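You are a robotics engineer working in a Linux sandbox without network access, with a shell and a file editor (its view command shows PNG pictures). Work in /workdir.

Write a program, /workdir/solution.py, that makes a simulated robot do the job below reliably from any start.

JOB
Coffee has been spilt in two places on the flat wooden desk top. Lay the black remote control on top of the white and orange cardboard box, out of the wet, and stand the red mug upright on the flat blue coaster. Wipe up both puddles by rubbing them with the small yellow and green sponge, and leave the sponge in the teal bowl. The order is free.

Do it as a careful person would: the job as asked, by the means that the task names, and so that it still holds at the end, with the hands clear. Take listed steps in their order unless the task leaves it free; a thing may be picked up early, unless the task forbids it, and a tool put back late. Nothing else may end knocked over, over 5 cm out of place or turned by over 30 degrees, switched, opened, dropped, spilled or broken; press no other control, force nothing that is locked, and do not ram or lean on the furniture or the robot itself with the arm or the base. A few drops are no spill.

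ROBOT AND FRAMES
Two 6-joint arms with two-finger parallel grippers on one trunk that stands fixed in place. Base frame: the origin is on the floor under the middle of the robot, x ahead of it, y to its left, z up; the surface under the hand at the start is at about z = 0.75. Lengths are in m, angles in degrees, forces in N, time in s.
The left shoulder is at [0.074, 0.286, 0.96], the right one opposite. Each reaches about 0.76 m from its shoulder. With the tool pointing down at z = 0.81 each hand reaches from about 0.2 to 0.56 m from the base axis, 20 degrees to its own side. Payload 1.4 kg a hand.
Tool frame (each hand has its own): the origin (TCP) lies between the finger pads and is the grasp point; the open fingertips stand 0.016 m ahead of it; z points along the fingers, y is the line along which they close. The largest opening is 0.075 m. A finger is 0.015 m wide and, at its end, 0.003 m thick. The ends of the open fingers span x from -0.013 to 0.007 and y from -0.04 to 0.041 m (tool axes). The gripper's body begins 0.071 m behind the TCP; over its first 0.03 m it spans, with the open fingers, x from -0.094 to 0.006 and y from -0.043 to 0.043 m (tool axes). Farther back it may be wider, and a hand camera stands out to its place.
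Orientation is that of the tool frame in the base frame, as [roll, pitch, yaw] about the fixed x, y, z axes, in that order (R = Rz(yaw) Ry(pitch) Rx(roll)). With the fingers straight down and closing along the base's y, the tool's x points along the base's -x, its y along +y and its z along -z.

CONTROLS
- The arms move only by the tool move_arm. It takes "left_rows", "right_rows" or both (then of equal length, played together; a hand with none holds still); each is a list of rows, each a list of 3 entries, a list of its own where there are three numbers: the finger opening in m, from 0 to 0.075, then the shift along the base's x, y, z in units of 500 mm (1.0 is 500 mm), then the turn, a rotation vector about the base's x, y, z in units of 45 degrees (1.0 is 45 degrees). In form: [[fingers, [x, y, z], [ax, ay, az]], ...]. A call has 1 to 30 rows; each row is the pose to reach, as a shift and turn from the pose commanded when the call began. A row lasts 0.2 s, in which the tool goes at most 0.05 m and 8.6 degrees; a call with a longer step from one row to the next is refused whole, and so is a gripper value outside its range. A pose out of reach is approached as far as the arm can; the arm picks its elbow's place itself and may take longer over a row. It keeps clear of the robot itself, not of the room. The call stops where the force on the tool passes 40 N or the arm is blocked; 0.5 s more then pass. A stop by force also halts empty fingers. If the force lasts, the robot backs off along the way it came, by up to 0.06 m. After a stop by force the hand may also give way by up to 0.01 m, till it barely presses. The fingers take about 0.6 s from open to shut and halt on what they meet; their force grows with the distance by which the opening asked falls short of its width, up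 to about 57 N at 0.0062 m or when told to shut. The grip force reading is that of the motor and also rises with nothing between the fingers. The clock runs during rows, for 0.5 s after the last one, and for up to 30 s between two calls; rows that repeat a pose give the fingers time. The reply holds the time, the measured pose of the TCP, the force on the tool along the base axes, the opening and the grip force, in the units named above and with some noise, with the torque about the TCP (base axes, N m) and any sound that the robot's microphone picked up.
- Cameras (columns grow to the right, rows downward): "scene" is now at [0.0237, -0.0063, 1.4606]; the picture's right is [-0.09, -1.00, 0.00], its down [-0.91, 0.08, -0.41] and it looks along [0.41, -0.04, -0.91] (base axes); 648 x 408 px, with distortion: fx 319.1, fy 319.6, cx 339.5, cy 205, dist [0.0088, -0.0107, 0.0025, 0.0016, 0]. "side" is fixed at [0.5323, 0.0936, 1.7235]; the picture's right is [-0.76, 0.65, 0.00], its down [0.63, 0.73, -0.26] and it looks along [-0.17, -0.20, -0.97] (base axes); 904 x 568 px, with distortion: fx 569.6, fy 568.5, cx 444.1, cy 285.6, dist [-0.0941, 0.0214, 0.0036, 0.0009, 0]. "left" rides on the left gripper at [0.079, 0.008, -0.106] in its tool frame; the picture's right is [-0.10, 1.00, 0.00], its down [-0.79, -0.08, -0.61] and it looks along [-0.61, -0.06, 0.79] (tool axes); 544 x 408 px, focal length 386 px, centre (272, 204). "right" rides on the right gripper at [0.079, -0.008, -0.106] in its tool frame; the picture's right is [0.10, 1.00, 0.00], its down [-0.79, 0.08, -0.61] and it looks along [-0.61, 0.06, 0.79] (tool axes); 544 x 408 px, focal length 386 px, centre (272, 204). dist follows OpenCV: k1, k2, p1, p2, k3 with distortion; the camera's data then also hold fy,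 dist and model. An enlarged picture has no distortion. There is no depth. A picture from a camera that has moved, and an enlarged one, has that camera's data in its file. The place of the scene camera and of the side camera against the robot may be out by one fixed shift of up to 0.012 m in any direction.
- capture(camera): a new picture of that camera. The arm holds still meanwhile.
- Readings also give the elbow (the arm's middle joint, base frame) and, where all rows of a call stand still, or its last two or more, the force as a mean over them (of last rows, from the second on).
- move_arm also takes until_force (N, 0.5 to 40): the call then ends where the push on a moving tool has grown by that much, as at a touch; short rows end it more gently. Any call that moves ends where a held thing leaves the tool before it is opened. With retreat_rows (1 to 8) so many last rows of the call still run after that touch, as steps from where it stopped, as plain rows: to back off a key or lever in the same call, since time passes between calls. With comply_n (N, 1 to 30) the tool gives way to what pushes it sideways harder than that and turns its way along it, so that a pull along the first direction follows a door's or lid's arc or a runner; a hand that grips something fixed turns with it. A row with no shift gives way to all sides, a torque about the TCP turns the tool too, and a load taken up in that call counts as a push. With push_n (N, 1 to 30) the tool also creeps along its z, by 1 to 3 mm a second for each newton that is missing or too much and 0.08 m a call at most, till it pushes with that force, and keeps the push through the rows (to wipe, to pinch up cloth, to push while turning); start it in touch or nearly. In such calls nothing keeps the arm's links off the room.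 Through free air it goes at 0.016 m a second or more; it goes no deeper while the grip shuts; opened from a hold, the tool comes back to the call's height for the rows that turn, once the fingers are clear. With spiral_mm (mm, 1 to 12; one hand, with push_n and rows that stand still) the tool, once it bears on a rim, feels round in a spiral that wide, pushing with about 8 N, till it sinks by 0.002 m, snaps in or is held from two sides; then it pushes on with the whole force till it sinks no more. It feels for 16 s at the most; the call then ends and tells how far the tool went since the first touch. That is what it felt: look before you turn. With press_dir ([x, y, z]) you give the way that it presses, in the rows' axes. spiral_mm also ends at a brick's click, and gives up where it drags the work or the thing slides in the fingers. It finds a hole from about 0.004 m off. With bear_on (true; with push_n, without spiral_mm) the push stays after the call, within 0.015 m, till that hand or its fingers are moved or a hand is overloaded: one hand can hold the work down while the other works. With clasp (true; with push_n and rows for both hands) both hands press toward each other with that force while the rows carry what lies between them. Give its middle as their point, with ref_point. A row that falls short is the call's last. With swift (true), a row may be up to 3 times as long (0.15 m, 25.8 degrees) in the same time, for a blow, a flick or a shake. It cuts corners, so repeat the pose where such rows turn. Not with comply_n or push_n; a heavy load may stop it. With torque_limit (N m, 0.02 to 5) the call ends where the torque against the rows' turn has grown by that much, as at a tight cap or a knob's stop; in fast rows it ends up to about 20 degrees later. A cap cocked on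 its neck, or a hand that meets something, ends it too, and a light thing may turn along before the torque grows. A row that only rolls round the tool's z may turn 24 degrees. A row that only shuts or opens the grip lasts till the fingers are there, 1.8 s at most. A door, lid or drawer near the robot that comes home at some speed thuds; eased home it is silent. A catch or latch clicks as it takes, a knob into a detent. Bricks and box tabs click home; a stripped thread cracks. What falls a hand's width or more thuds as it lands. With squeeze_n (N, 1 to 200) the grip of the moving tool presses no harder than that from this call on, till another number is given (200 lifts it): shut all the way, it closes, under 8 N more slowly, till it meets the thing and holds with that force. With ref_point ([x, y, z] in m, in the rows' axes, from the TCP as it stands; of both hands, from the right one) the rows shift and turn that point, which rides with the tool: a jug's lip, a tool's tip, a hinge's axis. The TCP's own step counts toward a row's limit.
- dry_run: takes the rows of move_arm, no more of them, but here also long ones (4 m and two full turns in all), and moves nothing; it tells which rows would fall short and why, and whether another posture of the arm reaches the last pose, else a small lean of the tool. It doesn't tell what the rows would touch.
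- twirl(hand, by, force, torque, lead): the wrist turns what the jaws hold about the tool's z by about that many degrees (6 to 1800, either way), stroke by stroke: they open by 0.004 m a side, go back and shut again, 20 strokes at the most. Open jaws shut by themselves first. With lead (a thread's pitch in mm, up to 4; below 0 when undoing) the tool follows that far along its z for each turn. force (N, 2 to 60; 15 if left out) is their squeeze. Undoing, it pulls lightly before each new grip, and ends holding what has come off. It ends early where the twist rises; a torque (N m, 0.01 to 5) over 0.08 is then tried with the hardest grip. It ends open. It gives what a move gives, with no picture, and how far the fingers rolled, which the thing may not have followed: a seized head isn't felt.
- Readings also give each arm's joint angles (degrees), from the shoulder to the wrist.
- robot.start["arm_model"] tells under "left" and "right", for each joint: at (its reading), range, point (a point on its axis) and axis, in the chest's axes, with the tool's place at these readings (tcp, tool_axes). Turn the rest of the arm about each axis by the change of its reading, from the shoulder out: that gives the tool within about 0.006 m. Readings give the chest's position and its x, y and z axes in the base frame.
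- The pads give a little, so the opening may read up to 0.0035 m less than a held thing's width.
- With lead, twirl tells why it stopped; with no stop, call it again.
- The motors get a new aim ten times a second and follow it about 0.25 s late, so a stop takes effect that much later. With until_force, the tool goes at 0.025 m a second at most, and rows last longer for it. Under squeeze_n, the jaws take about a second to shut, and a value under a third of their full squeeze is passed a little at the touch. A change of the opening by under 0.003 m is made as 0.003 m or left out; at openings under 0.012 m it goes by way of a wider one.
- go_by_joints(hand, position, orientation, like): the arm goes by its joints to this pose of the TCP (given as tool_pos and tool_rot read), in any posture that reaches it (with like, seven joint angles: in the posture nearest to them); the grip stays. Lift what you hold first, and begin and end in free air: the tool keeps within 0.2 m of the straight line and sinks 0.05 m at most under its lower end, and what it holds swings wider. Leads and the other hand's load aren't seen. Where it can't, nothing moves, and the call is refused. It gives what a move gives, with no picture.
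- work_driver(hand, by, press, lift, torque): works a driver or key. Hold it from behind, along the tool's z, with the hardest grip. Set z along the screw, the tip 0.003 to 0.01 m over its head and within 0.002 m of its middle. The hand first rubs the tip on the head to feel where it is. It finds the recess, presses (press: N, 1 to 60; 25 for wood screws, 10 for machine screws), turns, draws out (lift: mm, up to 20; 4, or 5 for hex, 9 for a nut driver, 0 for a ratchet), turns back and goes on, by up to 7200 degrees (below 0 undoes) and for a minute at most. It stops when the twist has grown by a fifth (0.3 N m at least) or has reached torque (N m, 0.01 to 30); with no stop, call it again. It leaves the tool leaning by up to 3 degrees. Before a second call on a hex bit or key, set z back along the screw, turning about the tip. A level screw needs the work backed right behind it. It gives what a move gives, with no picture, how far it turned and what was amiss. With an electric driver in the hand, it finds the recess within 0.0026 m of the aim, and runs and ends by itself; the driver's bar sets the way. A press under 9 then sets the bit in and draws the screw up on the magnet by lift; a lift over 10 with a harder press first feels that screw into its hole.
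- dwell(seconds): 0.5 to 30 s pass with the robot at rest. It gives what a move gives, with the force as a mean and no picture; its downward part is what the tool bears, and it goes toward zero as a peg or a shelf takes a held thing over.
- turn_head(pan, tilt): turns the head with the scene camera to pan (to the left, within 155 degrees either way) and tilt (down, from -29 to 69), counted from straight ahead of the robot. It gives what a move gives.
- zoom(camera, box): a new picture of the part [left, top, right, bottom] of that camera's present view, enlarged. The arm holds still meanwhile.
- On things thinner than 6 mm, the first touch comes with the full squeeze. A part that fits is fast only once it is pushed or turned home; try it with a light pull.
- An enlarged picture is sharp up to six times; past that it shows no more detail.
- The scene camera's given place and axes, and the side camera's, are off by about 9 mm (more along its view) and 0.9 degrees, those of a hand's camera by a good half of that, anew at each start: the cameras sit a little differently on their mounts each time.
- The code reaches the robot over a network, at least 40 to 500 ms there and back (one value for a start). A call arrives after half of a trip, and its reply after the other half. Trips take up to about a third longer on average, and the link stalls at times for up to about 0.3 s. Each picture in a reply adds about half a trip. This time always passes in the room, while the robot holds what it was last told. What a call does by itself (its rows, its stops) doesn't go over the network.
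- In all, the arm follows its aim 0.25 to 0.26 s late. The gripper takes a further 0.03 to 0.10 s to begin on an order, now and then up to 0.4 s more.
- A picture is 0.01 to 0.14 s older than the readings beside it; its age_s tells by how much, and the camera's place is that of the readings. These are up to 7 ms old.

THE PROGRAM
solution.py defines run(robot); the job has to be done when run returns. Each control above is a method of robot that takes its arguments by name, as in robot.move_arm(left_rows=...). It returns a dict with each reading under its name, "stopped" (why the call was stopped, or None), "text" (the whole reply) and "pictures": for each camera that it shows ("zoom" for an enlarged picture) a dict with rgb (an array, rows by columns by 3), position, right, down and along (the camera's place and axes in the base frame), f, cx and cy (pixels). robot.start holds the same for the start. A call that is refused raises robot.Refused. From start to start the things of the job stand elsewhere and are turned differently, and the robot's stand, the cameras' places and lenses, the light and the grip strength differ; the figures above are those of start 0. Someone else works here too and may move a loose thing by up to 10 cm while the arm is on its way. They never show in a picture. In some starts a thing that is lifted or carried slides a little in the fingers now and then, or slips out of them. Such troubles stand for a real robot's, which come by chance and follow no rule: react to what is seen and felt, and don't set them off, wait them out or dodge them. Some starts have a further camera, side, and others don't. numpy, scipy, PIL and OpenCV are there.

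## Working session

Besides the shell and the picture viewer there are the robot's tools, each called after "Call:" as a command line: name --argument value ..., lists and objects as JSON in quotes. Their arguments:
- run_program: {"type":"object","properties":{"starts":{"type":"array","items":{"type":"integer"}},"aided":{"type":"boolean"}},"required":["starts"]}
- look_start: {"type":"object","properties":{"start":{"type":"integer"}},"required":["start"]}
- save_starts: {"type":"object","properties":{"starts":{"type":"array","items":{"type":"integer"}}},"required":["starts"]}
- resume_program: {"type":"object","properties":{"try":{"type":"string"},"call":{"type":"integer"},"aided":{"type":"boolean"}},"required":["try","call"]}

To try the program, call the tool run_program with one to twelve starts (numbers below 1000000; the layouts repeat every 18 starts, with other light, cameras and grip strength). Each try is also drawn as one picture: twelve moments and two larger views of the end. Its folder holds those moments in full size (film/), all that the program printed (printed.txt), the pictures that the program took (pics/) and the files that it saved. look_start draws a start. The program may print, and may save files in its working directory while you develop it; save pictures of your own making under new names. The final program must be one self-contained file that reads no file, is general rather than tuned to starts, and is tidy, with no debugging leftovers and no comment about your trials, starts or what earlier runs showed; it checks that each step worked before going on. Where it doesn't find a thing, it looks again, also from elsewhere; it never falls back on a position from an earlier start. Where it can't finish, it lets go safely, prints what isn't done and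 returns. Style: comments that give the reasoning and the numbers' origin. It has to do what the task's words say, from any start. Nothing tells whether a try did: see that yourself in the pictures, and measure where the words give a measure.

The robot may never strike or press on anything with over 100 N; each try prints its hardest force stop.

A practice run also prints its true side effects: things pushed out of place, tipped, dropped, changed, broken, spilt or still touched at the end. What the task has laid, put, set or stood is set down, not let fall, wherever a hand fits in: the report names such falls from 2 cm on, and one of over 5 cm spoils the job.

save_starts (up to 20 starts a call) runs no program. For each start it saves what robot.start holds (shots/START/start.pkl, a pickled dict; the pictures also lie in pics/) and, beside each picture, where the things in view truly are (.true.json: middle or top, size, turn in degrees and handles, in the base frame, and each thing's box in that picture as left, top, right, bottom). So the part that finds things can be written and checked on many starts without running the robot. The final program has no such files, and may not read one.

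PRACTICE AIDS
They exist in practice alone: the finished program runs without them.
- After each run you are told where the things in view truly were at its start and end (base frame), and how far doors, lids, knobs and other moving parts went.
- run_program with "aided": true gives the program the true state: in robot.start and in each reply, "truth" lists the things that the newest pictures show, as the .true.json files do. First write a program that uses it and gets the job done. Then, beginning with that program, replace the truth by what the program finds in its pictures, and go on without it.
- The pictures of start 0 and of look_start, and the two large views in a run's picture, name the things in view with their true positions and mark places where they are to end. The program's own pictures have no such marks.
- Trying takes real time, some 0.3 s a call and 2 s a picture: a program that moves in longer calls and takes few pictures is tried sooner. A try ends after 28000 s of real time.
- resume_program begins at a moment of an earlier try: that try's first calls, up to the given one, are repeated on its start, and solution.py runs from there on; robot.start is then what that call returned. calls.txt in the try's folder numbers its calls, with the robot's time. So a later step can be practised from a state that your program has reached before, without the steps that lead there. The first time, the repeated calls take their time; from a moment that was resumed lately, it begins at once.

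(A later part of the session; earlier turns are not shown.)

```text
truly, at the start (base frame, m): remote control middle [0.49, 0.05, 0.76], turned -90.0 degrees; thermal box middle [0.482, 0.183, 0.783], turned 86.0 degrees; mug middle [0.352, 0.247, 0.8], turned -56.0 degrees; printed coaster middle [0.61, 0.15, 0.76], turned -176.0 degrees; sponge middle [0.361, -0.19, 0.766]; food bowl middle [0.505, -0.214, 0.771], turned 7.0 degrees; remote control dimmer key middle [0.485, 0.041, 0.771], slid to -0.0 (shut 0.0, open 0.002); remote control brighter key middle [0.51, 0.059, 0.771], slid to -0.0 (shut 0.0, open 0.002); remote control input key middle [0.535, 0.041, 0.771], slid to -0.0 (shut 0.0, open 0.002); remote control power key middle [0.558, 0.059, 0.771], slid to -0.0 (shut 0.0, open 0.002); black keyboard mute key middle [0.45, 0.422, 0.774], slid to -0.0 (shut 0.0, open 0.004); black keyboard number pad enter key middle [0.469, 0.422, 0.774], slid to -0.0 (shut 0.0, open 0.004); black keyboard number pad dot key middle [0.449, 0.441, 0.774], slid to -0.0 (shut 0.0, open 0.004); black keyboard calc key middle [0.488, 0.423, 0.774], slid to -0.0 (shut 0.0, open 0.004); black keyboard number pad three key middle [0.468, 0.441, 0.774], slid to -0.0 (shut 0.0, open 0.004); black keyboard plus key middle [0.507, 0.423, 0.774], slid to -0.0 (shut 0.0, open 0.004)
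truly, at the end (base frame, m): remote control middle [0.481, 0.177, 0.823], turned -8.0 degrees; thermal box middle [0.481, 0.189, 0.783], turned 87.0 degrees; mug middle [0.627, 0.16, 0.814], turned 18.0 degrees; printed coaster middle [0.61, 0.15, 0.76], turned -176.0 degrees; sponge middle [0.518, -0.208, 0.774]; food bowl middle [0.518, -0.209, 0.771], turned 8.0 degrees; gamepad right stick middle [0.352, 0.548, 0.799], turned to -0.0 degrees (shut -20.0, open 20.0); gamepad two key middle [0.375, 0.524, 0.79], slid to -0.0 (shut 0.0, open 0.002); gamepad one key middle [0.38, 0.54, 0.79], slid to -0.0 (shut 0.0, open 0.002); gamepad left stick middle [0.343, 0.591, 0.799], turned to -0.0 degrees (shut -20.0, open 20.0); gamepad pause key middle [0.373, 0.575, 0.791], slid to -0.0 (shut 0.0, open 0.002); gamepad middle [0.341, 0.569, 0.773], turned -78.0 degrees; gamepad cross key middle [0.36, 0.618, 0.791], slid to -0.0 (shut 0.0, open 0.002); black keyboard number pad dot key middle [0.45, 0.441, 0.774], slid to -0.0 (shut 0.0, open 0.004); black keyboard number pad zero key middle [0.449, 0.46, 0.774], slid to -0.0 (shut 0.0, open 0.004); black keyboard mute key middle [0.45, 0.422, 0.774], slid to -0.0 (shut 0.0, open 0.004)
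truly, parts that move: remote control dimmer key slides from 0 (shut) to 2 (open) mm: -0 at the start, -0 to -0 on the way, -0 at the end; remote control brighter key slides from 0 (shut) to 2 (open) mm: -0 at the start, -0 to -0 on the way, -0 at the end; remote control input key slides from 0 (shut) to 2 (open) mm: -0 at the start, -0 to -0 on the way, -0 at the end; remote control power key slides from 0 (shut) to 2 (open) mm: -0 at the start, -0 to -0 on the way, -0 at the end; black keyboard mute key slides from 0 (shut) to 4 (open) mm: -0 at the start, -0 to -0 on the way, -0 at the end; black keyboard number pad enter key slides from 0 (shut) to 4 (open) mm: -0 at the start, -0 to -0 on the way, -0 at the end; black keyboard number pad dot key slides from 0 (shut) to 4 (open) mm: -0 at the start, -0 to -0 on the way, -0 at the end; black keyboard calc key slides from 0 (shut) to 4 (open) mm: -0 at the start, -0 to -0 on the way, -0 at the end
While laying the remote on the box: something has been moved.
While laying the remote on the box: the left hand has met something on its way down.
  STOP 222.8 stopped in row 2 (right hand): the held thing left the tool; the comma
All is done.

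start 527: the program ran to its end; ended at 223 s after 183 calls; force stops 0; side effects: none; picture: runs/028_start527/film.png
truly, at the start (base frame, m): remote control middle [0.49, 0.05, 0.76], turned -90.0 degrees; thermal box middle [0.506, 0.245, 0.783], turned -90.0 degrees; mug middle [0.341, 0.231, 0.8], turned -110.0 degrees; printed coaster middle [0.625, 0.157, 0.76], turned 104.0 degrees; sponge middle [0.364, -0.126, 0.766]; food bowl middle [0.44, -0.261, 0.771], turned -175.0 degrees; remote control dimmer key middle [0.485, 0.041, 0.771], slid to -0.0 (shut 0.0, open 0.002); remote control brighter key middle [0.51, 0.059, 0.771], slid to -0.0 (shut 0.0, open 0.002); remote control input key middle [0.535, 0.041, 0.771], slid to -0.0 (shut 0.0, open 0.002); remote control power key middle [0.558, 0.059, 0.771], slid to -0.0 (shut 0.0, open 0.002); black keyboard mute key middle [0.45, 0.422, 0.774], slid to -0.0 (shut 0.0, open 0.004); black keyboard number pad enter key middle [0.469, 0.422, 0.774], slid to -0.0 (shut 0.0, open 0.004); black keyboard number pad dot key middle [0.45, 0.441, 0.774], slid to -0.0 (shut 0.0, open 0.004); black keyboard calc key middle [0.488, 0.423, 0.774], slid to -0.0 (shut 0.0, open 0.004); black keyboard number pad three key middle [0.469, 0.441, 0.774], slid to -0.0 (shut 0.0, open 0.004); black keyboard number pad zero key middle [0.449, 0.46, 0.774], slid to -0.0 (shut 0.0, open 0.004)
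truly, at the end (base frame, m): remote control middle [0.512, 0.208, 0.823], turned -17.0 degrees; thermal box middle [0.506, 0.245, 0.783], turned -90.0 degrees; mug middle [0.621, 0.152, 0.814], turned -104.0 degrees; printed coaster middle [0.625, 0.157, 0.76], turned 104.0 degrees; sponge middle [0.45, -0.262, 0.777]; food bowl middle [0.448, -0.26, 0.771], turned -176.0 degrees; gamepad right stick middle [0.352, 0.548, 0.799], turned to -0.0 degrees (shut -20.0, open 20.0); gamepad two key middle [0.375, 0.524, 0.79], slid to -0.0 (shut 0.0, open 0.002); gamepad one key middle [0.38, 0.539, 0.79], slid to -0.0 (shut 0.0, open 0.002); gamepad left stick middle [0.343, 0.591, 0.799], turned to -0.0 degrees (shut -20.0, open 20.0); gamepad pause key middle [0.374, 0.575, 0.791], slid to -0.0 (shut 0.0, open 0.002); gamepad middle [0.341, 0.569, 0.773], turned -78.0 degrees; black keyboard mute key middle [0.45, 0.422, 0.774], slid to -0.0 (shut 0.0, open 0.004); black keyboard number pad dot key middle [0.45, 0.441, 0.774], slid to -0.0 (shut 0.0, open 0.004); black keyboard number pad zero key middle [0.449, 0.46, 0.774], slid to -0.0 (shut 0.0, open 0.004); gamepad cross key middle [0.36, 0.618, 0.791], slid to -0.0 (shut 0.0, open 0.002)
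truly, parts that move: remote control dimmer key slides from 0 (shut) to 2 (open) mm: -0 at the start, -0 to -0 on the way, -0 at the end; remote control brighter key slides from 0 (shut) to 2 (open) mm: -0 at the start, -0 to -0 on the way, -0 at the end; remote control input key slides from 0 (shut) to 2 (open) mm: -0 at the start, -0 to -0 on the way, -0 at the end; remote control power key slides from 0 (shut) to 2 (open) mm: -0 at the start, -0 to -0 on the way, -0 at the end; black keyboard mute key slides from 0 (shut) to 4 (open) mm: -0 at the start, -0 to -0 on the way, -0 at the end; black keyboard number pad enter key slides from 0 (shut) to 4 (open) mm: -0 at the start, -0 to -0 on the way, -0 at the end; black keyboard number pad dot key slides from 0 (shut) to 4 (open) mm: -0 at the start, -0 to -0 on the way, -0 at the end; black keyboard calc key slides from 0 (shut) to 4 (open) mm: -0 at the start, -0 to -0 on the way, -0 at the end
  STOP 122.3 stopped in row 2 (right hand): the held thing left the tool; the comma
All is done.

start 528: the program ran to its end; ended at 311 s after 241 calls; force stops 0; side effects: none; picture: runs/028_start528/film.png
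truly, at the start (base frame, m): remote control middle [0.515, -0.05, 0.76], turned 92.0 degrees; thermal box middle [0.48, 0.12, 0.783], turned -90.0 degrees; mug middle [0.335, 0.176, 0.8], turned 140.0 degrees; printed coaster middle [0.597, 0.146, 0.76], turned 81.0 degrees; sponge middle [0.34, -0.21, 0.766]; food bowl middle [0.481, -0.315, 0.771], turned 23.0 degrees; remote control power key middle [0.447, -0.062, 0.771], slid to -0.0 (shut 0.0, open 0.002); remote control input key middle [0.47, -0.043, 0.771], slid to -0.0 (shut 0.0, open 0.002); remote control brighter key middle [0.495, -0.06, 0.771], slid to -0.0 (shut 0.0, open 0.002); remote control dimmer key middle [0.52, -0.041, 0.771], slid to -0.0 (shut 0.0, open 0.002); black keyboard mute key middle [0.45, 0.322, 0.774], slid to -0.0 (shut 0.0, open 0.004); black keyboard number pad enter key middle [0.469, 0.322, 0.774], slid to -0.0 (shut 0.0, open 0.004); black keyboard number pad dot key middle [0.45, 0.341, 0.774], slid to -0.0 (shut 0.0, open 0.004); black keyboard calc key middle [0.488, 0.323, 0.774], slid to -0.0 (shut 0.0, open 0.004); black keyboard number pad three key middle [0.469, 0.341, 0.774], slid to -0.0 (shut 0.0, open 0.004); black keyboard number pad zero key middle [0.449, 0.36, 0.774], slid to -0.0 (shut 0.0, open 0.004)
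truly, at the end (base frame, m): remote control middle [0.479, 0.113, 0.823], turned 158.0 degrees; thermal box middle [0.48, 0.12, 0.783], turned -90.0 degrees; mug middle [0.594, 0.161, 0.814], turned 107.0 degrees; printed coaster middle [0.597, 0.146, 0.76], turned 81.0 degrees; sponge middle [0.481, -0.314, 0.774]; food bowl middle [0.481, -0.315, 0.771], turned 23.0 degrees; gamepad right stick middle [0.352, 0.448, 0.799], turned to -0.0 degrees (shut -20.0, open 20.0); gamepad left stick middle [0.343, 0.491, 0.799], turned to -0.0 degrees (shut -20.0, open 20.0); gamepad two key middle [0.375, 0.424, 0.79], slid to -0.0 (shut 0.0, open 0.002); gamepad pause key middle [0.374, 0.475, 0.791], slid to -0.0 (shut 0.0, open 0.002); gamepad one key middle [0.38, 0.439, 0.79], slid to -0.0 (shut 0.0, open 0.002); gamepad middle [0.341, 0.469, 0.773], turned -78.0 degrees; gamepad cross key middle [0.36, 0.518, 0.791], slid to -0.0 (shut 0.0, open 0.002); black keyboard right ctrl key middle [0.447, 0.436, 0.774], slid to -0.0 (shut 0.0, open 0.004); black keyboard left key middle [0.448, 0.417, 0.774], slid to -0.0 (shut 0.0, open 0.004); black keyboard fn key middle [0.447, 0.455, 0.774], slid to -0.0 (shut 0.0, open 0.004)
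truly, parts that move: remote control power key slides from 0 (shut) to 2 (open) mm: -0 at the start, -0 to -0 on the way, -0 at the end; remote control input key slides from 0 (shut) to 2 (open) mm: -0 at the start, -0 to -0 on the way, -0 at the end; remote control brighter key slides from 0 (shut) to 2 (open) mm: -0 at the start, -0 to -0 on the way, -0 at the end; remote control dimmer key slides from 0 (shut) to 2 (open) mm: -0 at the start, -0 to -0 on the way, -0 at the end; black keyboard mute key slides from 0 (shut) to 4 (open) mm: -0 at the start, -0 to -0 on the way, -0 at the end; black keyboard number pad enter key slides from 0 (shut) to 4 (open) mm: -0 at the start, -0 to -0 on the way, -0 at the end; black keyboard number pad dot key slides from 0 (shut) to 4 (open) mm: -0 at the start, -0 to -0 on the way, -0 at the end; black keyboard calc key slides from 0 (shut) to 4 (open) mm: -0 at the start, -0 to -0 on the way, -0 at the end
While laying the remote on the box: something has been moved.
  STOP 147.9 stopped in row 2 (right hand): the held thing left the tool; the comma
  STOP 174.2 stopped in row 3 (right hand): the held thing left the tool; the comma
  STOP 201.4 stopped in row 1 (right hand): the held thing left the tool; the comma
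  STOP 235.6 stopped in row 1 (right hand): the held thing left the tool; the comma
All is done.

start 529: the program ran to its end; ended at 264 s after 190 calls; force stops 0; side effects: none; picture: runs/028_start529/film.png
truly, at the start (base frame, m): remote control middle [0.455, -0.005, 0.76], turned -83.0 degrees; thermal box middle [0.43, 0.17, 0.783], turned -90.0 degrees; mug middle [0.326, 0.126, 0.8], turned 87.0 degrees; printed coaster middle [0.574, 0.204, 0.76], turned 116.0 degrees; sponge middle [0.288, -0.182, 0.766]; food bowl middle [0.482, -0.246, 0.771], turned 88.0 degrees; remote control dimmer key middle [0.451, -0.015, 0.771], slid to -0.0 (shut 0.0, open 0.002); remote control brighter key middle [0.474, 0.006, 0.771], slid to -0.0 (shut 0.0, open 0.002); remote control input key middle [0.501, -0.009, 0.771], slid to -0.0 (shut 0.0, open 0.002); remote control power key middle [0.521, 0.012, 0.771], slid to -0.0 (shut 0.0, open 0.002); black keyboard mute key middle [0.4, 0.372, 0.774], slid to -0.0 (shut 0.0, open 0.004); black keyboard number pad enter key middle [0.419, 0.372, 0.774], slid to -0.0 (shut 0.0, open 0.004); black keyboard number pad dot key middle [0.4, 0.391, 0.774], slid to -0.0 (shut 0.0, open 0.004); black keyboard calc key middle [0.438, 0.373, 0.774], slid to -0.0 (shut 0.0, open 0.004); upper boom arm middle [0.598, -0.118, 1.251], turned to -0.0 degrees (shut -20.0, open 45.0); lower boom arm middle [0.6, -0.406, 1.029], turned to -0.0 degrees (shut -25.0, open 20.0)
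truly, at the end (base frame, m): remote control middle [0.435, 0.176, 0.823], turned 179.0 degrees; thermal box middle [0.43, 0.17, 0.783], turned -90.0 degrees; mug middle [0.555, 0.206, 0.814], turned -168.0 degrees; printed coaster middle [0.574, 0.204, 0.76], turned 116.0 degrees; sponge middle [0.482, -0.247, 0.778]; food bowl middle [0.482, -0.246, 0.771], turned 88.0 degrees; gamepad right stick middle [0.302, 0.498, 0.799], turned to -0.0 degrees (shut -20.0, open 20.0); gamepad two key middle [0.325, 0.474, 0.79], slid to -0.0 (shut 0.0, open 0.002); gamepad one key middle [0.33, 0.489, 0.79], slid to -0.0 (shut 0.0, open 0.002); gamepad left stick middle [0.293, 0.541, 0.799], turned to -0.0 degrees (shut -20.0, open 20.0); gamepad pause key middle [0.324, 0.525, 0.791], slid to -0.0 (shut 0.0, open 0.002); gamepad middle [0.291, 0.519, 0.773], turned -78.0 degrees; gamepad cross key middle [0.31, 0.568, 0.791], slid to -0.0 (shut 0.0, open 0.002); black keyboard right key middle [0.399, 0.429, 0.774], slid to -0.0 (shut 0.0, open 0.004); black keyboard number pad zero key middle [0.399, 0.41, 0.774], slid to -0.0 (shut 0.0, open 0.004); black keyboard down key middle [0.398, 0.448, 0.774], slid to -0.0 (shut 0.0, open 0.004)
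truly, parts that move: remote control dimmer key slides from 0 (shut) to 2 (open) mm: -0 at the start, -0 to -0 on the way, -0 at the end; remote control brighter key slides from 0 (shut) to 2 (open) mm: -0 at the start, -0 to -0 on the way, -0 at the end; remote control input key slides from 0 (shut) to 2 (open) mm: -0 at the start, -0 to -0 on the way, -0 at the end; remote control power key slides from 0 (shut) to 2 (open) mm: -0 at the start, -0 to -0 on the way, -0 at the end; black keyboard mute key slides from 0 (shut) to 4 (open) mm: -0 at the start, -0 to -0 on the way, -0 at the end; black keyboard number pad enter key slides from 0 (shut) to 4 (open) mm: -0 at the start, -0 to -0 on the way, -0 at the end; black keyboard number pad dot key slides from 0 (shut) to 4 (open) mm: -0 at the start, -0 to -0 on the way, -0 at the end; black keyboard calc key slides from 0 (shut) to 4 (open) mm: -0 at the start, -0 to -0 on the way, -0 at the end
While laying the remote on the box: something has been moved.
  STOP 157.8 stopped in row 2 (right hand): the held thing left the tool; the comma
All is done.

start 532: the program ran to its end; ended at 339 s after 206 calls; force stops 0; side effects: none; picture: runs/028_start532/film.png
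truly, at the start (base frame, m): remote control middle [0.49, 0.05, 0.76], turned -90.0 degrees; thermal box middle [0.474, 0.236, 0.783], turned 84.0 degrees; mug middle [0.345, 0.186, 0.8], turned -83.0 degrees; printed coaster middle [0.634, 0.221, 0.76], turned 127.0 degrees; sponge middle [0.332, -0.132, 0.766]; food bowl middle [0.499, -0.217, 0.771], turned 154.0 degrees; remote control dimmer key middle [0.485, 0.041, 0.771], slid to -0.0 (shut 0.0, open 0.002); remote control brighter key middle [0.51, 0.059, 0.771], slid to -0.0 (shut 0.0, open 0.002); remote control input key middle [0.535, 0.041, 0.771], slid to -0.0 (shut 0.0, open 0.002); remote control power key middle [0.558, 0.059, 0.771], slid to -0.0 (shut 0.0, open 0.002); black keyboard mute key middle [0.45, 0.422, 0.774], slid to -0.0 (shut 0.0, open 0.004); black keyboard number pad enter key middle [0.469, 0.422, 0.774], slid to -0.0 (shut 0.0, open 0.004); black keyboard number pad dot key middle [0.449, 0.441, 0.774], slid to -0.0 (shut 0.0, open 0.004); black keyboard calc key middle [0.488, 0.423, 0.774], slid to -0.0 (shut 0.0, open 0.004); black keyboard number pad three key middle [0.468, 0.441, 0.774], slid to -0.0 (shut 0.0, open 0.004); black keyboard number pad zero key middle [0.449, 0.46, 0.774], slid to -0.0 (shut 0.0, open 0.004)
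truly, at the end (base frame, m): remote control middle [0.473, 0.218, 0.823], turned -17.0 degrees; thermal box middle [0.474, 0.236, 0.783], turned 84.0 degrees; mug middle [0.65, 0.231, 0.814], turned 27.0 degrees; printed coaster middle [0.634, 0.221, 0.76], turned 127.0 degrees; sponge middle [0.501, -0.22, 0.777]; food bowl middle [0.5, -0.217, 0.771], turned 154.0 degrees; gamepad right stick middle [0.352, 0.548, 0.799], turned to -0.0 degrees (shut -20.0, open 20.0); gamepad left stick middle [0.342, 0.591, 0.799], turned to -0.0 degrees (shut -20.0, open 20.0); gamepad pause key middle [0.373, 0.575, 0.791], slid to -0.0 (shut 0.0, open 0.002); gamepad middle [0.341, 0.569, 0.773], turned -78.0 degrees; gamepad cross key middle [0.36, 0.618, 0.791], slid to -0.0 (shut 0.0, open 0.002); black keyboard number pad dot key middle [0.45, 0.441, 0.774], slid to -0.0 (shut 0.0, open 0.004); black keyboard mute key middle [0.45, 0.422, 0.774], slid to -0.0 (shut 0.0, open 0.004); black keyboard number pad zero key middle [0.449, 0.46, 0.774], slid to -0.0 (shut 0.0, open 0.004); black keyboard right key middle [0.449, 0.479, 0.774], slid to -0.0 (shut 0.0, open 0.004); black keyboard down key middle [0.448, 0.498, 0.774], slid to -0.0 (shut 0.0, open 0.004)
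truly, parts that move: remote control dimmer key slides from 0 (shut) to 2 (open) mm: -0 at the start, -0 to -0 on the way, -0 at the end; remote control brighter key slides from 0 (shut) to 2 (open) mm: -0 at the start, -0 to -0 on the way, -0 at the end; remote control input key slides from 0 (shut) to 2 (open) mm: -0 at the start, -0 to -0 on the way, -0 at the end; remote control power key slides from 0 (shut) to 2 (open) mm: -0 at the start, -0 to -0 on the way, -0 at the end; black keyboard mute key slides from 0 (shut) to 4 (open) mm: -0 at the start, -0 to -0 on the way, -0 at the end; black keyboard number pad enter key slides from 0 (shut) to 4 (open) mm: -0 at the start, -0 to -0 on the way, -0 at the end; black keyboard number pad dot key slides from 0 (shut) to 4 (open) mm: -0 at the start, -0 to -0 on the way, -0 at the end; black keyboard calc key slides from 0 (shut) to 4 (open) mm: -0 at the start, -0 to -0 on the way, -0 at the end
  STOP 195.0 stopped in row 4 (right hand): the held thing left the tool; the comma
  STOP 241.2 stopped in row 3 (right hand): the held thing left the tool; the comma
  STOP 278.4 stopped in row 4 (right hand): the held thing left the tool; the comma
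  STOP 324.5 stopped in row 1 (right hand): the held thing left the tool; the comma
All is done.

start 534: the program ran to its end; ended at 279 s after 204 calls; force stops 0; side effects: none; picture: runs/028_start534/film.png
truly, at the start (base frame, m): remote control middle [0.49, 0.0, 0.76], turned -90.0 degrees; thermal box middle [0.494, 0.156, 0.783], turned -84.0 degrees; mug middle [0.36, 0.131, 0.8], turned 89.0 degrees; printed coaster middle [0.632, 0.126, 0.76], turned -65.0 degrees; sponge middle [0.362, -0.213, 0.766]; food bowl middle [0.507, -0.262, 0.771], turned -162.0 degrees; remote control dimmer key middle [0.485, -0.009, 0.771], slid to -0.0 (shut 0.0, open 0.002); remote control brighter key middle [0.51, 0.009, 0.771], slid to -0.0 (shut 0.0, open 0.002); remote control input key middle [0.535, -0.009, 0.771], slid to -0.0 (shut 0.0, open 0.002); remote control power key middle [0.558, 0.009, 0.771], slid to -0.0 (shut 0.0, open 0.002); black keyboard mute key middle [0.45, 0.372, 0.774], slid to -0.0 (shut 0.0, open 0.004); black keyboard number pad enter key middle [0.469, 0.372, 0.774], slid to -0.0 (shut 0.0, open 0.004); black keyboard number pad dot key middle [0.45, 0.391, 0.774], slid to -0.0 (shut 0.0, open 0.004); black keyboard calc key middle [0.488, 0.373, 0.774], slid to -0.0 (shut 0.0, open 0.004); black keyboard number pad three key middle [0.469, 0.391, 0.774], slid to -0.0 (shut 0.0, open 0.004); black keyboard plus key middle [0.507, 0.373, 0.774], slid to -0.0 (shut 0.0, open 0.004)
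truly, at the end (base frame, m): remote control middle [0.498, 0.159, 0.823], turned -166.0 degrees; thermal box middle [0.494, 0.156, 0.783], turned -84.0 degrees; mug middle [0.637, 0.142, 0.814], turned 77.0 degrees; printed coaster middle [0.632, 0.126, 0.76], turned -65.0 degrees; sponge middle [0.508, -0.261, 0.775]; food bowl middle [0.507, -0.262, 0.771], turned -162.0 degrees; gamepad right stick middle [0.352, 0.498, 0.799], turned to -0.0 degrees (shut -20.0, open 20.0); gamepad left stick middle [0.343, 0.541, 0.799], turned to -0.0 degrees (shut -20.0, open 20.0); gamepad two key middle [0.375, 0.474, 0.79], slid to -0.0 (shut 0.0, open 0.002); gamepad one key middle [0.38, 0.489, 0.79], slid to -0.0 (shut 0.0, open 0.002); gamepad pause key middle [0.374, 0.525, 0.791], slid to -0.0 (shut 0.0, open 0.002); gamepad middle [0.341, 0.519, 0.773], turned -78.0 degrees; gamepad cross key middle [0.36, 0.568, 0.791], slid to -0.0 (shut 0.0, open 0.002); black keyboard right key middle [0.449, 0.429, 0.774], slid to -0.0 (shut 0.0, open 0.004); black keyboard down key middle [0.448, 0.448, 0.774], slid to -0.0 (shut 0.0, open 0.004); black keyboard number pad zero key middle [0.449, 0.41, 0.774], slid to -0.0 (shut 0.0, open 0.004)
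truly, parts that move: remote control dimmer key slides from 0 (shut) to 2 (open) mm: -0 at the start, -0 to -0 on the way, -0 at the end; remote control brighter key slides from 0 (shut) to 2 (open) mm: -0 at the start, -0 to -0 on the way, -0 at the end; remote control input key slides from 0 (shut) to 2 (open) mm: -0 at the start, -0 to -0 on the way, -0 at the end; remote control power key slides from 0 (shut) to 2 (open) mm: -0 at the start, -0 to -0 on the way, -0 at the end; black keyboard mute key slides from 0 (shut) to 4 (open) mm: -0 at the start, -0 to -0 on the way, -0 at the end; black keyboard number pad enter key slides from 0 (shut) to 4 (open) mm: -0 at the start, -0 to -0 on the way, -0 at the end; black keyboard number pad dot key slides from 0 (shut) to 4 (open) mm: -0 at the start, -0 to -0 on the way, -0 at the end; black keyboard calc key slides from 0 (shut) to 4 (open) mm: -0 at the start, -0 to -0 on the way, -0 at the end
  STOP 166.0 stopped in row 2 (right hand): the held thing left the tool; the comma
All is done.

start 535: the program ran to its end; ended at 358 s after 237 calls; force stops 0; side effects: none; picture: runs/028_start535/film.png
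truly, at the start (base frame, m): remote control middle [0.54, 0.0, 0.76], turned -90.0 degrees; thermal box middle [0.532, 0.147, 0.783], turned -80.0 degrees; mug middle [0.399, 0.077, 0.8], turned -90.0 degrees; printed coaster middle [0.683, 0.121, 0.76], turned -64.0 degrees; sponge middle [0.39, -0.203, 0.766]; food bowl middle [0.56, -0.266, 0.771], turned -77.0 degrees; remote control dimmer key middle [0.535, -0.009, 0.771], slid to -0.0 (shut 0.0, open 0.002); remote control brighter key middle [0.56, 0.009, 0.771], slid to -0.0 (shut 0.0, open 0.002); remote control input key middle [0.585, -0.009, 0.771], slid to -0.0 (shut 0.0, open 0.002); remote control power key middle [0.608, 0.009, 0.771], slid to -0.0 (shut 0.0, open 0.002)
truly, at the end (base frame, m): remote control middle [0.541, 0.164, 0.823], turned -150.0 degrees; thermal box middle [0.532, 0.147, 0.783], turned -80.0 degrees; mug middle [0.692, 0.117, 0.814], turned -73.0 degrees; printed coaster middle [0.683, 0.121, 0.76], turned -64.0 degrees; sponge middle [0.563, -0.265, 0.778]; food bowl middle [0.563, -0.266, 0.771], turned -77.0 degrees; gamepad right stick middle [0.402, 0.498, 0.799], turned to -0.0 degrees (shut -20.0, open 20.0); gamepad left stick middle [0.393, 0.541, 0.799], turned to -0.0 degrees (shut -20.0, open 20.0); gamepad two key middle [0.425, 0.474, 0.79], slid to -0.0 (shut 0.0, open 0.002); gamepad one key middle [0.43, 0.489, 0.79], slid to -0.0 (shut 0.0, open 0.002); gamepad middle [0.391, 0.519, 0.773], turned -78.0 degrees; gamepad pause key middle [0.424, 0.525, 0.791], slid to -0.0 (shut 0.0, open 0.002); gamepad cross key middle [0.41, 0.568, 0.791], slid to -0.0 (shut 0.0, open 0.002); black keyboard down key middle [0.498, 0.448, 0.774], slid to -0.0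 (shut 0.0, open 0.004); black keyboard right key middle [0.499, 0.429, 0.774], slid to -0.0 (shut 0.0, open 0.004); black keyboard left key middle [0.498, 0.467, 0.774], slid to -0.0 (shut 0.0, open 0.004)
truly, parts that move: remote control dimmer key slides from 0 (shut) to 2 (open) mm: -0 at the start, -0 to -0 on the way, -0 at the end; remote control brighter key slides from 0 (shut) to 2 (open) mm: -0 at the start, -0 to -0 on the way, -0 at the end; remote control input key slides from 0 (shut) to 2 (open) mm: -0 at the start, -0 to -0 on the way, -0 at the end; remote control power key slides from 0 (shut) to 2 (open) mm: -0 at the start, -0 to -0 on the way, -0 at the end; gamepad right stick turns from -20 (shut) to 20 (open) degrees: 0 at the start, 0 to 0 on the way, -0 at the end; gamepad left stick turns from -20 (shut) to 20 (open) degrees: 0 at the start, 0 to 0 on the way, -0 at the end; gamepad pause key slides from 0 (shut) to 2 (open) mm: -0 at the start, -0 to -0 on the way, -0 at the end; gamepad cross key slides from 0 (shut) to 2 (open) mm: -0 at the start, -0 to -0 on the way, -0 at the end
While laying the remote on the box: something has been moved.
  STOP 115.7 stopped in row 6 (left hand): the held thing left the tool; the comman
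While standing the mug on the coaster: the left arm was stopped: stopped in row 6 (left hand): the held thing left the tool; the commanded pose is now the measured one.
  STOP 148.8 stopped in row 5 (left hand): the held thing left the tool; the comman
While standing the mug on the coaster: the left arm was stopped: stopped in row 5 (left hand): the held thing left the tool; the commanded pose is now the measured one.
  STOP 238.2 stopped in row 4 (right hand): the held thing left the tool; the comma
  STOP 278.4 stopped in row 3 (right hand): the held thing left the tool; the comma
  STOP 310.2 stopped in row 4 (right hand): the held thing left the tool; the comma
All is done.

start 536: the program ran to its end; ended at 243 s after 193 calls; force stops 0; side effects: none; picture: runs/028_start536/film.png
truly, at the start (base frame, m): remote control middle [0.444, -0.056, 0.76], turned 91.0 degrees; thermal box middle [0.436, 0.194, 0.783], turned -91.0 degrees; mug middle [0.315, 0.145, 0.8], turned 77.0 degrees; printed coaster middle [0.569, 0.144, 0.76], turned 6.0 degrees; sponge middle [0.308, -0.219, 0.766]; food bowl middle [0.527, -0.308, 0.771], turned 105.0 degrees; remote control power key middle [0.376, -0.066, 0.771], slid to -0.0 (shut 0.0, open 0.002); remote control input key middle [0.399, -0.048, 0.771], slid to -0.0 (shut 0.0, open 0.002); remote control brighter key middle [0.424, -0.065, 0.771], slid to -0.0 (shut 0.0, open 0.002); remote control dimmer key middle [0.449, -0.047, 0.771], slid to -0.0 (shut 0.0, open 0.002); black keyboard mute key middle [0.4, 0.322, 0.774], slid to -0.0 (shut 0.0, open 0.004); black keyboard number pad enter key middle [0.419, 0.322, 0.774], slid to -0.0 (shut 0.0, open 0.004); lower boom arm middle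 [0.6, -0.456, 1.029], turned to -0.0 degrees (shut -25.0, open 20.0); black keyboard number pad dot key middle [0.4, 0.341, 0.774], slid to -0.0 (shut 0.0, open 0.004); black keyboard calc key middle [0.438, 0.323, 0.774], slid to -0.0 (shut 0.0, open 0.004); black keyboard number pad three key middle [0.419, 0.341, 0.774], slid to -0.0 (shut 0.0, open 0.004)
truly, at the end (base frame, m): remote control middle [0.43, 0.176, 0.823], turned 171.0 degrees; thermal box middle [0.436, 0.194, 0.783], turned -91.0 degrees; mug middle [0.55, 0.137, 0.814], turned -147.0 degrees; printed coaster middle [0.569, 0.144, 0.76], turned 6.0 degrees; sponge middle [0.532, -0.31, 0.777]; food bowl middle [0.53, -0.309, 0.771], turned 105.0 degrees; gamepad right stick middle [0.302, 0.448, 0.799], turned to -0.0 degrees (shut -20.0, open 20.0); gamepad left stick middle [0.293, 0.491, 0.799], turned to -0.0 degrees (shut -20.0, open 20.0); gamepad cross key middle [0.31, 0.518, 0.791], slid to -0.0 (shut 0.0, open 0.002); gamepad middle [0.291, 0.469, 0.773], turned -78.0 degrees; black keyboard right ctrl key middle [0.397, 0.436, 0.774], slid to -0.0 (shut 0.0, open 0.004); black keyboard left key middle [0.398, 0.417, 0.774], slid to -0.0 (shut 0.0, open 0.004); black keyboard fn key middle [0.397, 0.455, 0.774], slid to -0.0 (shut 0.0, open 0.004); black keyboard down key middle [0.398, 0.398, 0.774], slid to -0.0 (shut 0.0, open 0.004); black keyboard right alt key middle [0.396, 0.474, 0.774], slid to -0.0 (shut 0.0, open 0.004); black keyboard right key middle [0.399, 0.379, 0.774], slid to -0.0 (shut 0.0, open 0.004)
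truly, parts that move: remote control power key slides from 0 (shut) to 2 (open) mm: -0 at the start, -0 to -0 on the way, -0 at the end; remote control input key slides from 0 (shut) to 2 (open) mm: -0 at the start, -0 to -0 on the way, -0 at the end; remote control brighter key slides from 0 (shut) to 2 (open) mm: -0 at the start, -0 to -0 on the way, -0 at the end; remote control dimmer key slides from 0 (shut) to 2 (open) mm: -0 at the start, -0 to -0 on the way, -0 at the end; black keyboard mute key slides from 0 (shut) to 4 (open) mm: -0 at the start, -0 to -0 on the way, -0 at the end; black keyboard number pad enter key slides from 0 (shut) to 4 (open) mm: -0 at the start, -0 to -0 on the way, -0 at the end; lower boom arm turns from -25 (shut) to 20 (open) degrees: -0 at the start, -0 to -0 on the way, -0 at the end; black keyboard number pad dot key slides from 0 (shut) to 4 (open) mm: -0 at the start, -0 to -0 on the way, -0 at the end
While laying the remote on the box: something has been moved.
All is done.

start 537: the program ran to its end; ended at 268 s after 187 calls; force stops 0; side effects: none; picture: runs/028_start537/film.png
truly, at the start (base frame, m): remote control middle [0.54, 0.0, 0.76], turned -90.0 degrees; thermal box middle [0.507, 0.169, 0.783], turned -89.0 degrees; mug middle [0.39, 0.123, 0.8], turned 97.0 degrees; printed coaster middle [0.673, 0.18, 0.76], turned -141.0 degrees; sponge middle [0.39, -0.16, 0.766]; food bowl middle [0.504, -0.291, 0.771], turned 1.0 degrees; remote control dimmer key middle [0.535, -0.009, 0.771], slid to -0.0 (shut 0.0, open 0.002); remote control brighter key middle [0.56, 0.009, 0.771], slid to -0.0 (shut 0.0, open 0.002); black keyboard mute key middle [0.5, 0.372, 0.774],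 slid to -0.0 (shut 0.0, open 0.004); black keyboard number pad enter key middle [0.519, 0.372, 0.774], slid to -0.0 (shut 0.0, open 0.004); black keyboard number pad dot key middle [0.5, 0.391, 0.774], slid to -0.0 (shut 0.0, open 0.004); remote control input key middle [0.585, -0.009, 0.771], slid to -0.0 (shut 0.0, open 0.002); black keyboard calc key middle [0.538, 0.373, 0.774], slid to -0.0 (shut 0.0, open 0.004); black keyboard number pad three key middle [0.519, 0.391, 0.774], slid to -0.0 (shut 0.0, open 0.004); black keyboard number pad zero key middle [0.499, 0.41, 0.774], slid to -0.0 (shut 0.0, open 0.004); remote control power key middle [0.608, 0.009, 0.771], slid to -0.0 (shut 0.0, open 0.002)
truly, at the end (base frame, m): remote control middle [0.506, 0.162, 0.823], turned -17.0 degrees; thermal box middle [0.507, 0.169, 0.783], turned -89.0 degrees; mug middle [0.674, 0.192, 0.814], turned 73.0 degrees; printed coaster middle [0.673, 0.18, 0.76], turned -141.0 degrees; sponge middle [0.504, -0.29, 0.776]; food bowl middle [0.504, -0.291, 0.771], turned 1.0 degrees; gamepad right stick middle [0.402, 0.498, 0.799], turned to -0.0 degrees (shut -20.0, open 20.0); gamepad left stick middle [0.393, 0.541, 0.799], turned to -0.0 degrees (shut -20.0, open 20.0); gamepad two key middle [0.425, 0.474, 0.79], slid to -0.0 (shut 0.0, open 0.002); gamepad one key middle [0.43, 0.489, 0.79], slid to -0.0 (shut 0.0, open 0.002); gamepad middle [0.391, 0.519, 0.773], turned -78.0 degrees; gamepad pause key middle [0.424, 0.525, 0.791], slid to -0.0 (shut 0.0, open 0.002); gamepad cross key middle [0.41, 0.568, 0.791], slid to -0.0 (shut 0.0, open 0.002); black keyboard right key middle [0.499, 0.429, 0.774], slid to -0.0 (shut 0.0, open 0.004); black keyboard down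 key middle [0.498, 0.448, 0.774], slid to -0.0 (shut 0.0, open 0.004); black keyboard number pad zero key middle [0.499, 0.41, 0.774], slid to -0.0 (shut 0.0, open 0.004)
truly, parts that move: remote control dimmer key slides from 0 (shut) to 2 (open) mm: -0 at the start, -0 to -0 on the way, -0 at the end; remote control brighter key slides from 0 (shut) to 2 (open) mm: -0 at the start, -0 to -0 on the way, -0 at the end; black keyboard mute key slides from 0 (shut) to 4 (open) mm: -0 at the start, -0 to -0 on the way, -0 at the end; black keyboard number pad enter key slides from 0 (shut) to 4 (open) mm: -0 at the start, -0 to -0 on the way, -0 at the end; black keyboard number pad dot key slides from 0 (shut) to 4 (open) mm: -0 at the start, -0 to -0 on the way, -0 at the end; remote control input key slides from 0 (shut) to 2 (open) mm: -0 at the start, -0 to -0 on the way, -0 at the end; black keyboard calc key slides from 0 (shut) to 4 (open) mm: -0 at the start, -0 to -0 on the way, -0 at the end; black keyboard number pad three key slides from 0 (shut) to 4 (open) mm: -0 at the start, -0 to -0 on the way, -0 at the end
All is done.
```

```bash
cd /workdir; ls; wc -l src/*.py; cp -r src src_v19; ls dev; ls -d tries/* 2>/dev/null | tail -20; ls | head -50
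```

```text
__pycache__
a.png
dev
pics
runs
shots
solution.py
src
src_fallen
src_v13
src_v14
src_v15
src_v16
src_v17
src_v18
start0
   51 src/a_head.py
  425 src/b_vision.py
  353 src/c_arm.py
  168 src/d_desk.py
  199 src/e_plan.py
  362 src/f_job.py
 1558 total
a.png
b.png
build.sh
chg.py
colstat.py
common.py
dist.py
edit.py
expA.py
fingerfit.py
hand.pkl
hf.py
kin.py
mic.py
mk.sh
pp.py
probe_body.py
probe_head.py
rec.py
replay.py
rg.py
show.py
sk.py
skew.py
sl.py
slips.py
sol.py
solution_dev_old.py
sv.py
sv2.py
t1.py
t10.py
t10_old.py
t11.py
t12.py
t13.py
t14.py
t15.py
t16.py
t17.py
t18.py
t19.py
t2.py
t20.py
t21.py
t22.py
t23.py
t24.py
t25.py
t26.py
t27.py
t28.py
t29.py
t3.py
t30.py
t31.py
t32.py
t33.py
t34.py
t4.py
t40.py
t41.py
t42.py
t43.py
t44.py
t45.py
t46.py
t5.py
t50.py
t51.py
t52.py
t53.py
t6.py
t7.py
t8.py
t9.py
tl.py
wb.py
wet.py
wet2.py
wet3.py
z_dev.py
z_topple.py
__pycache__
a.png
dev
pics
runs
shots
solution.py
src
src_fallen
src_v13
src_v14
src_v15
src_v16
src_v17
src_v18
src_v19
start0
```

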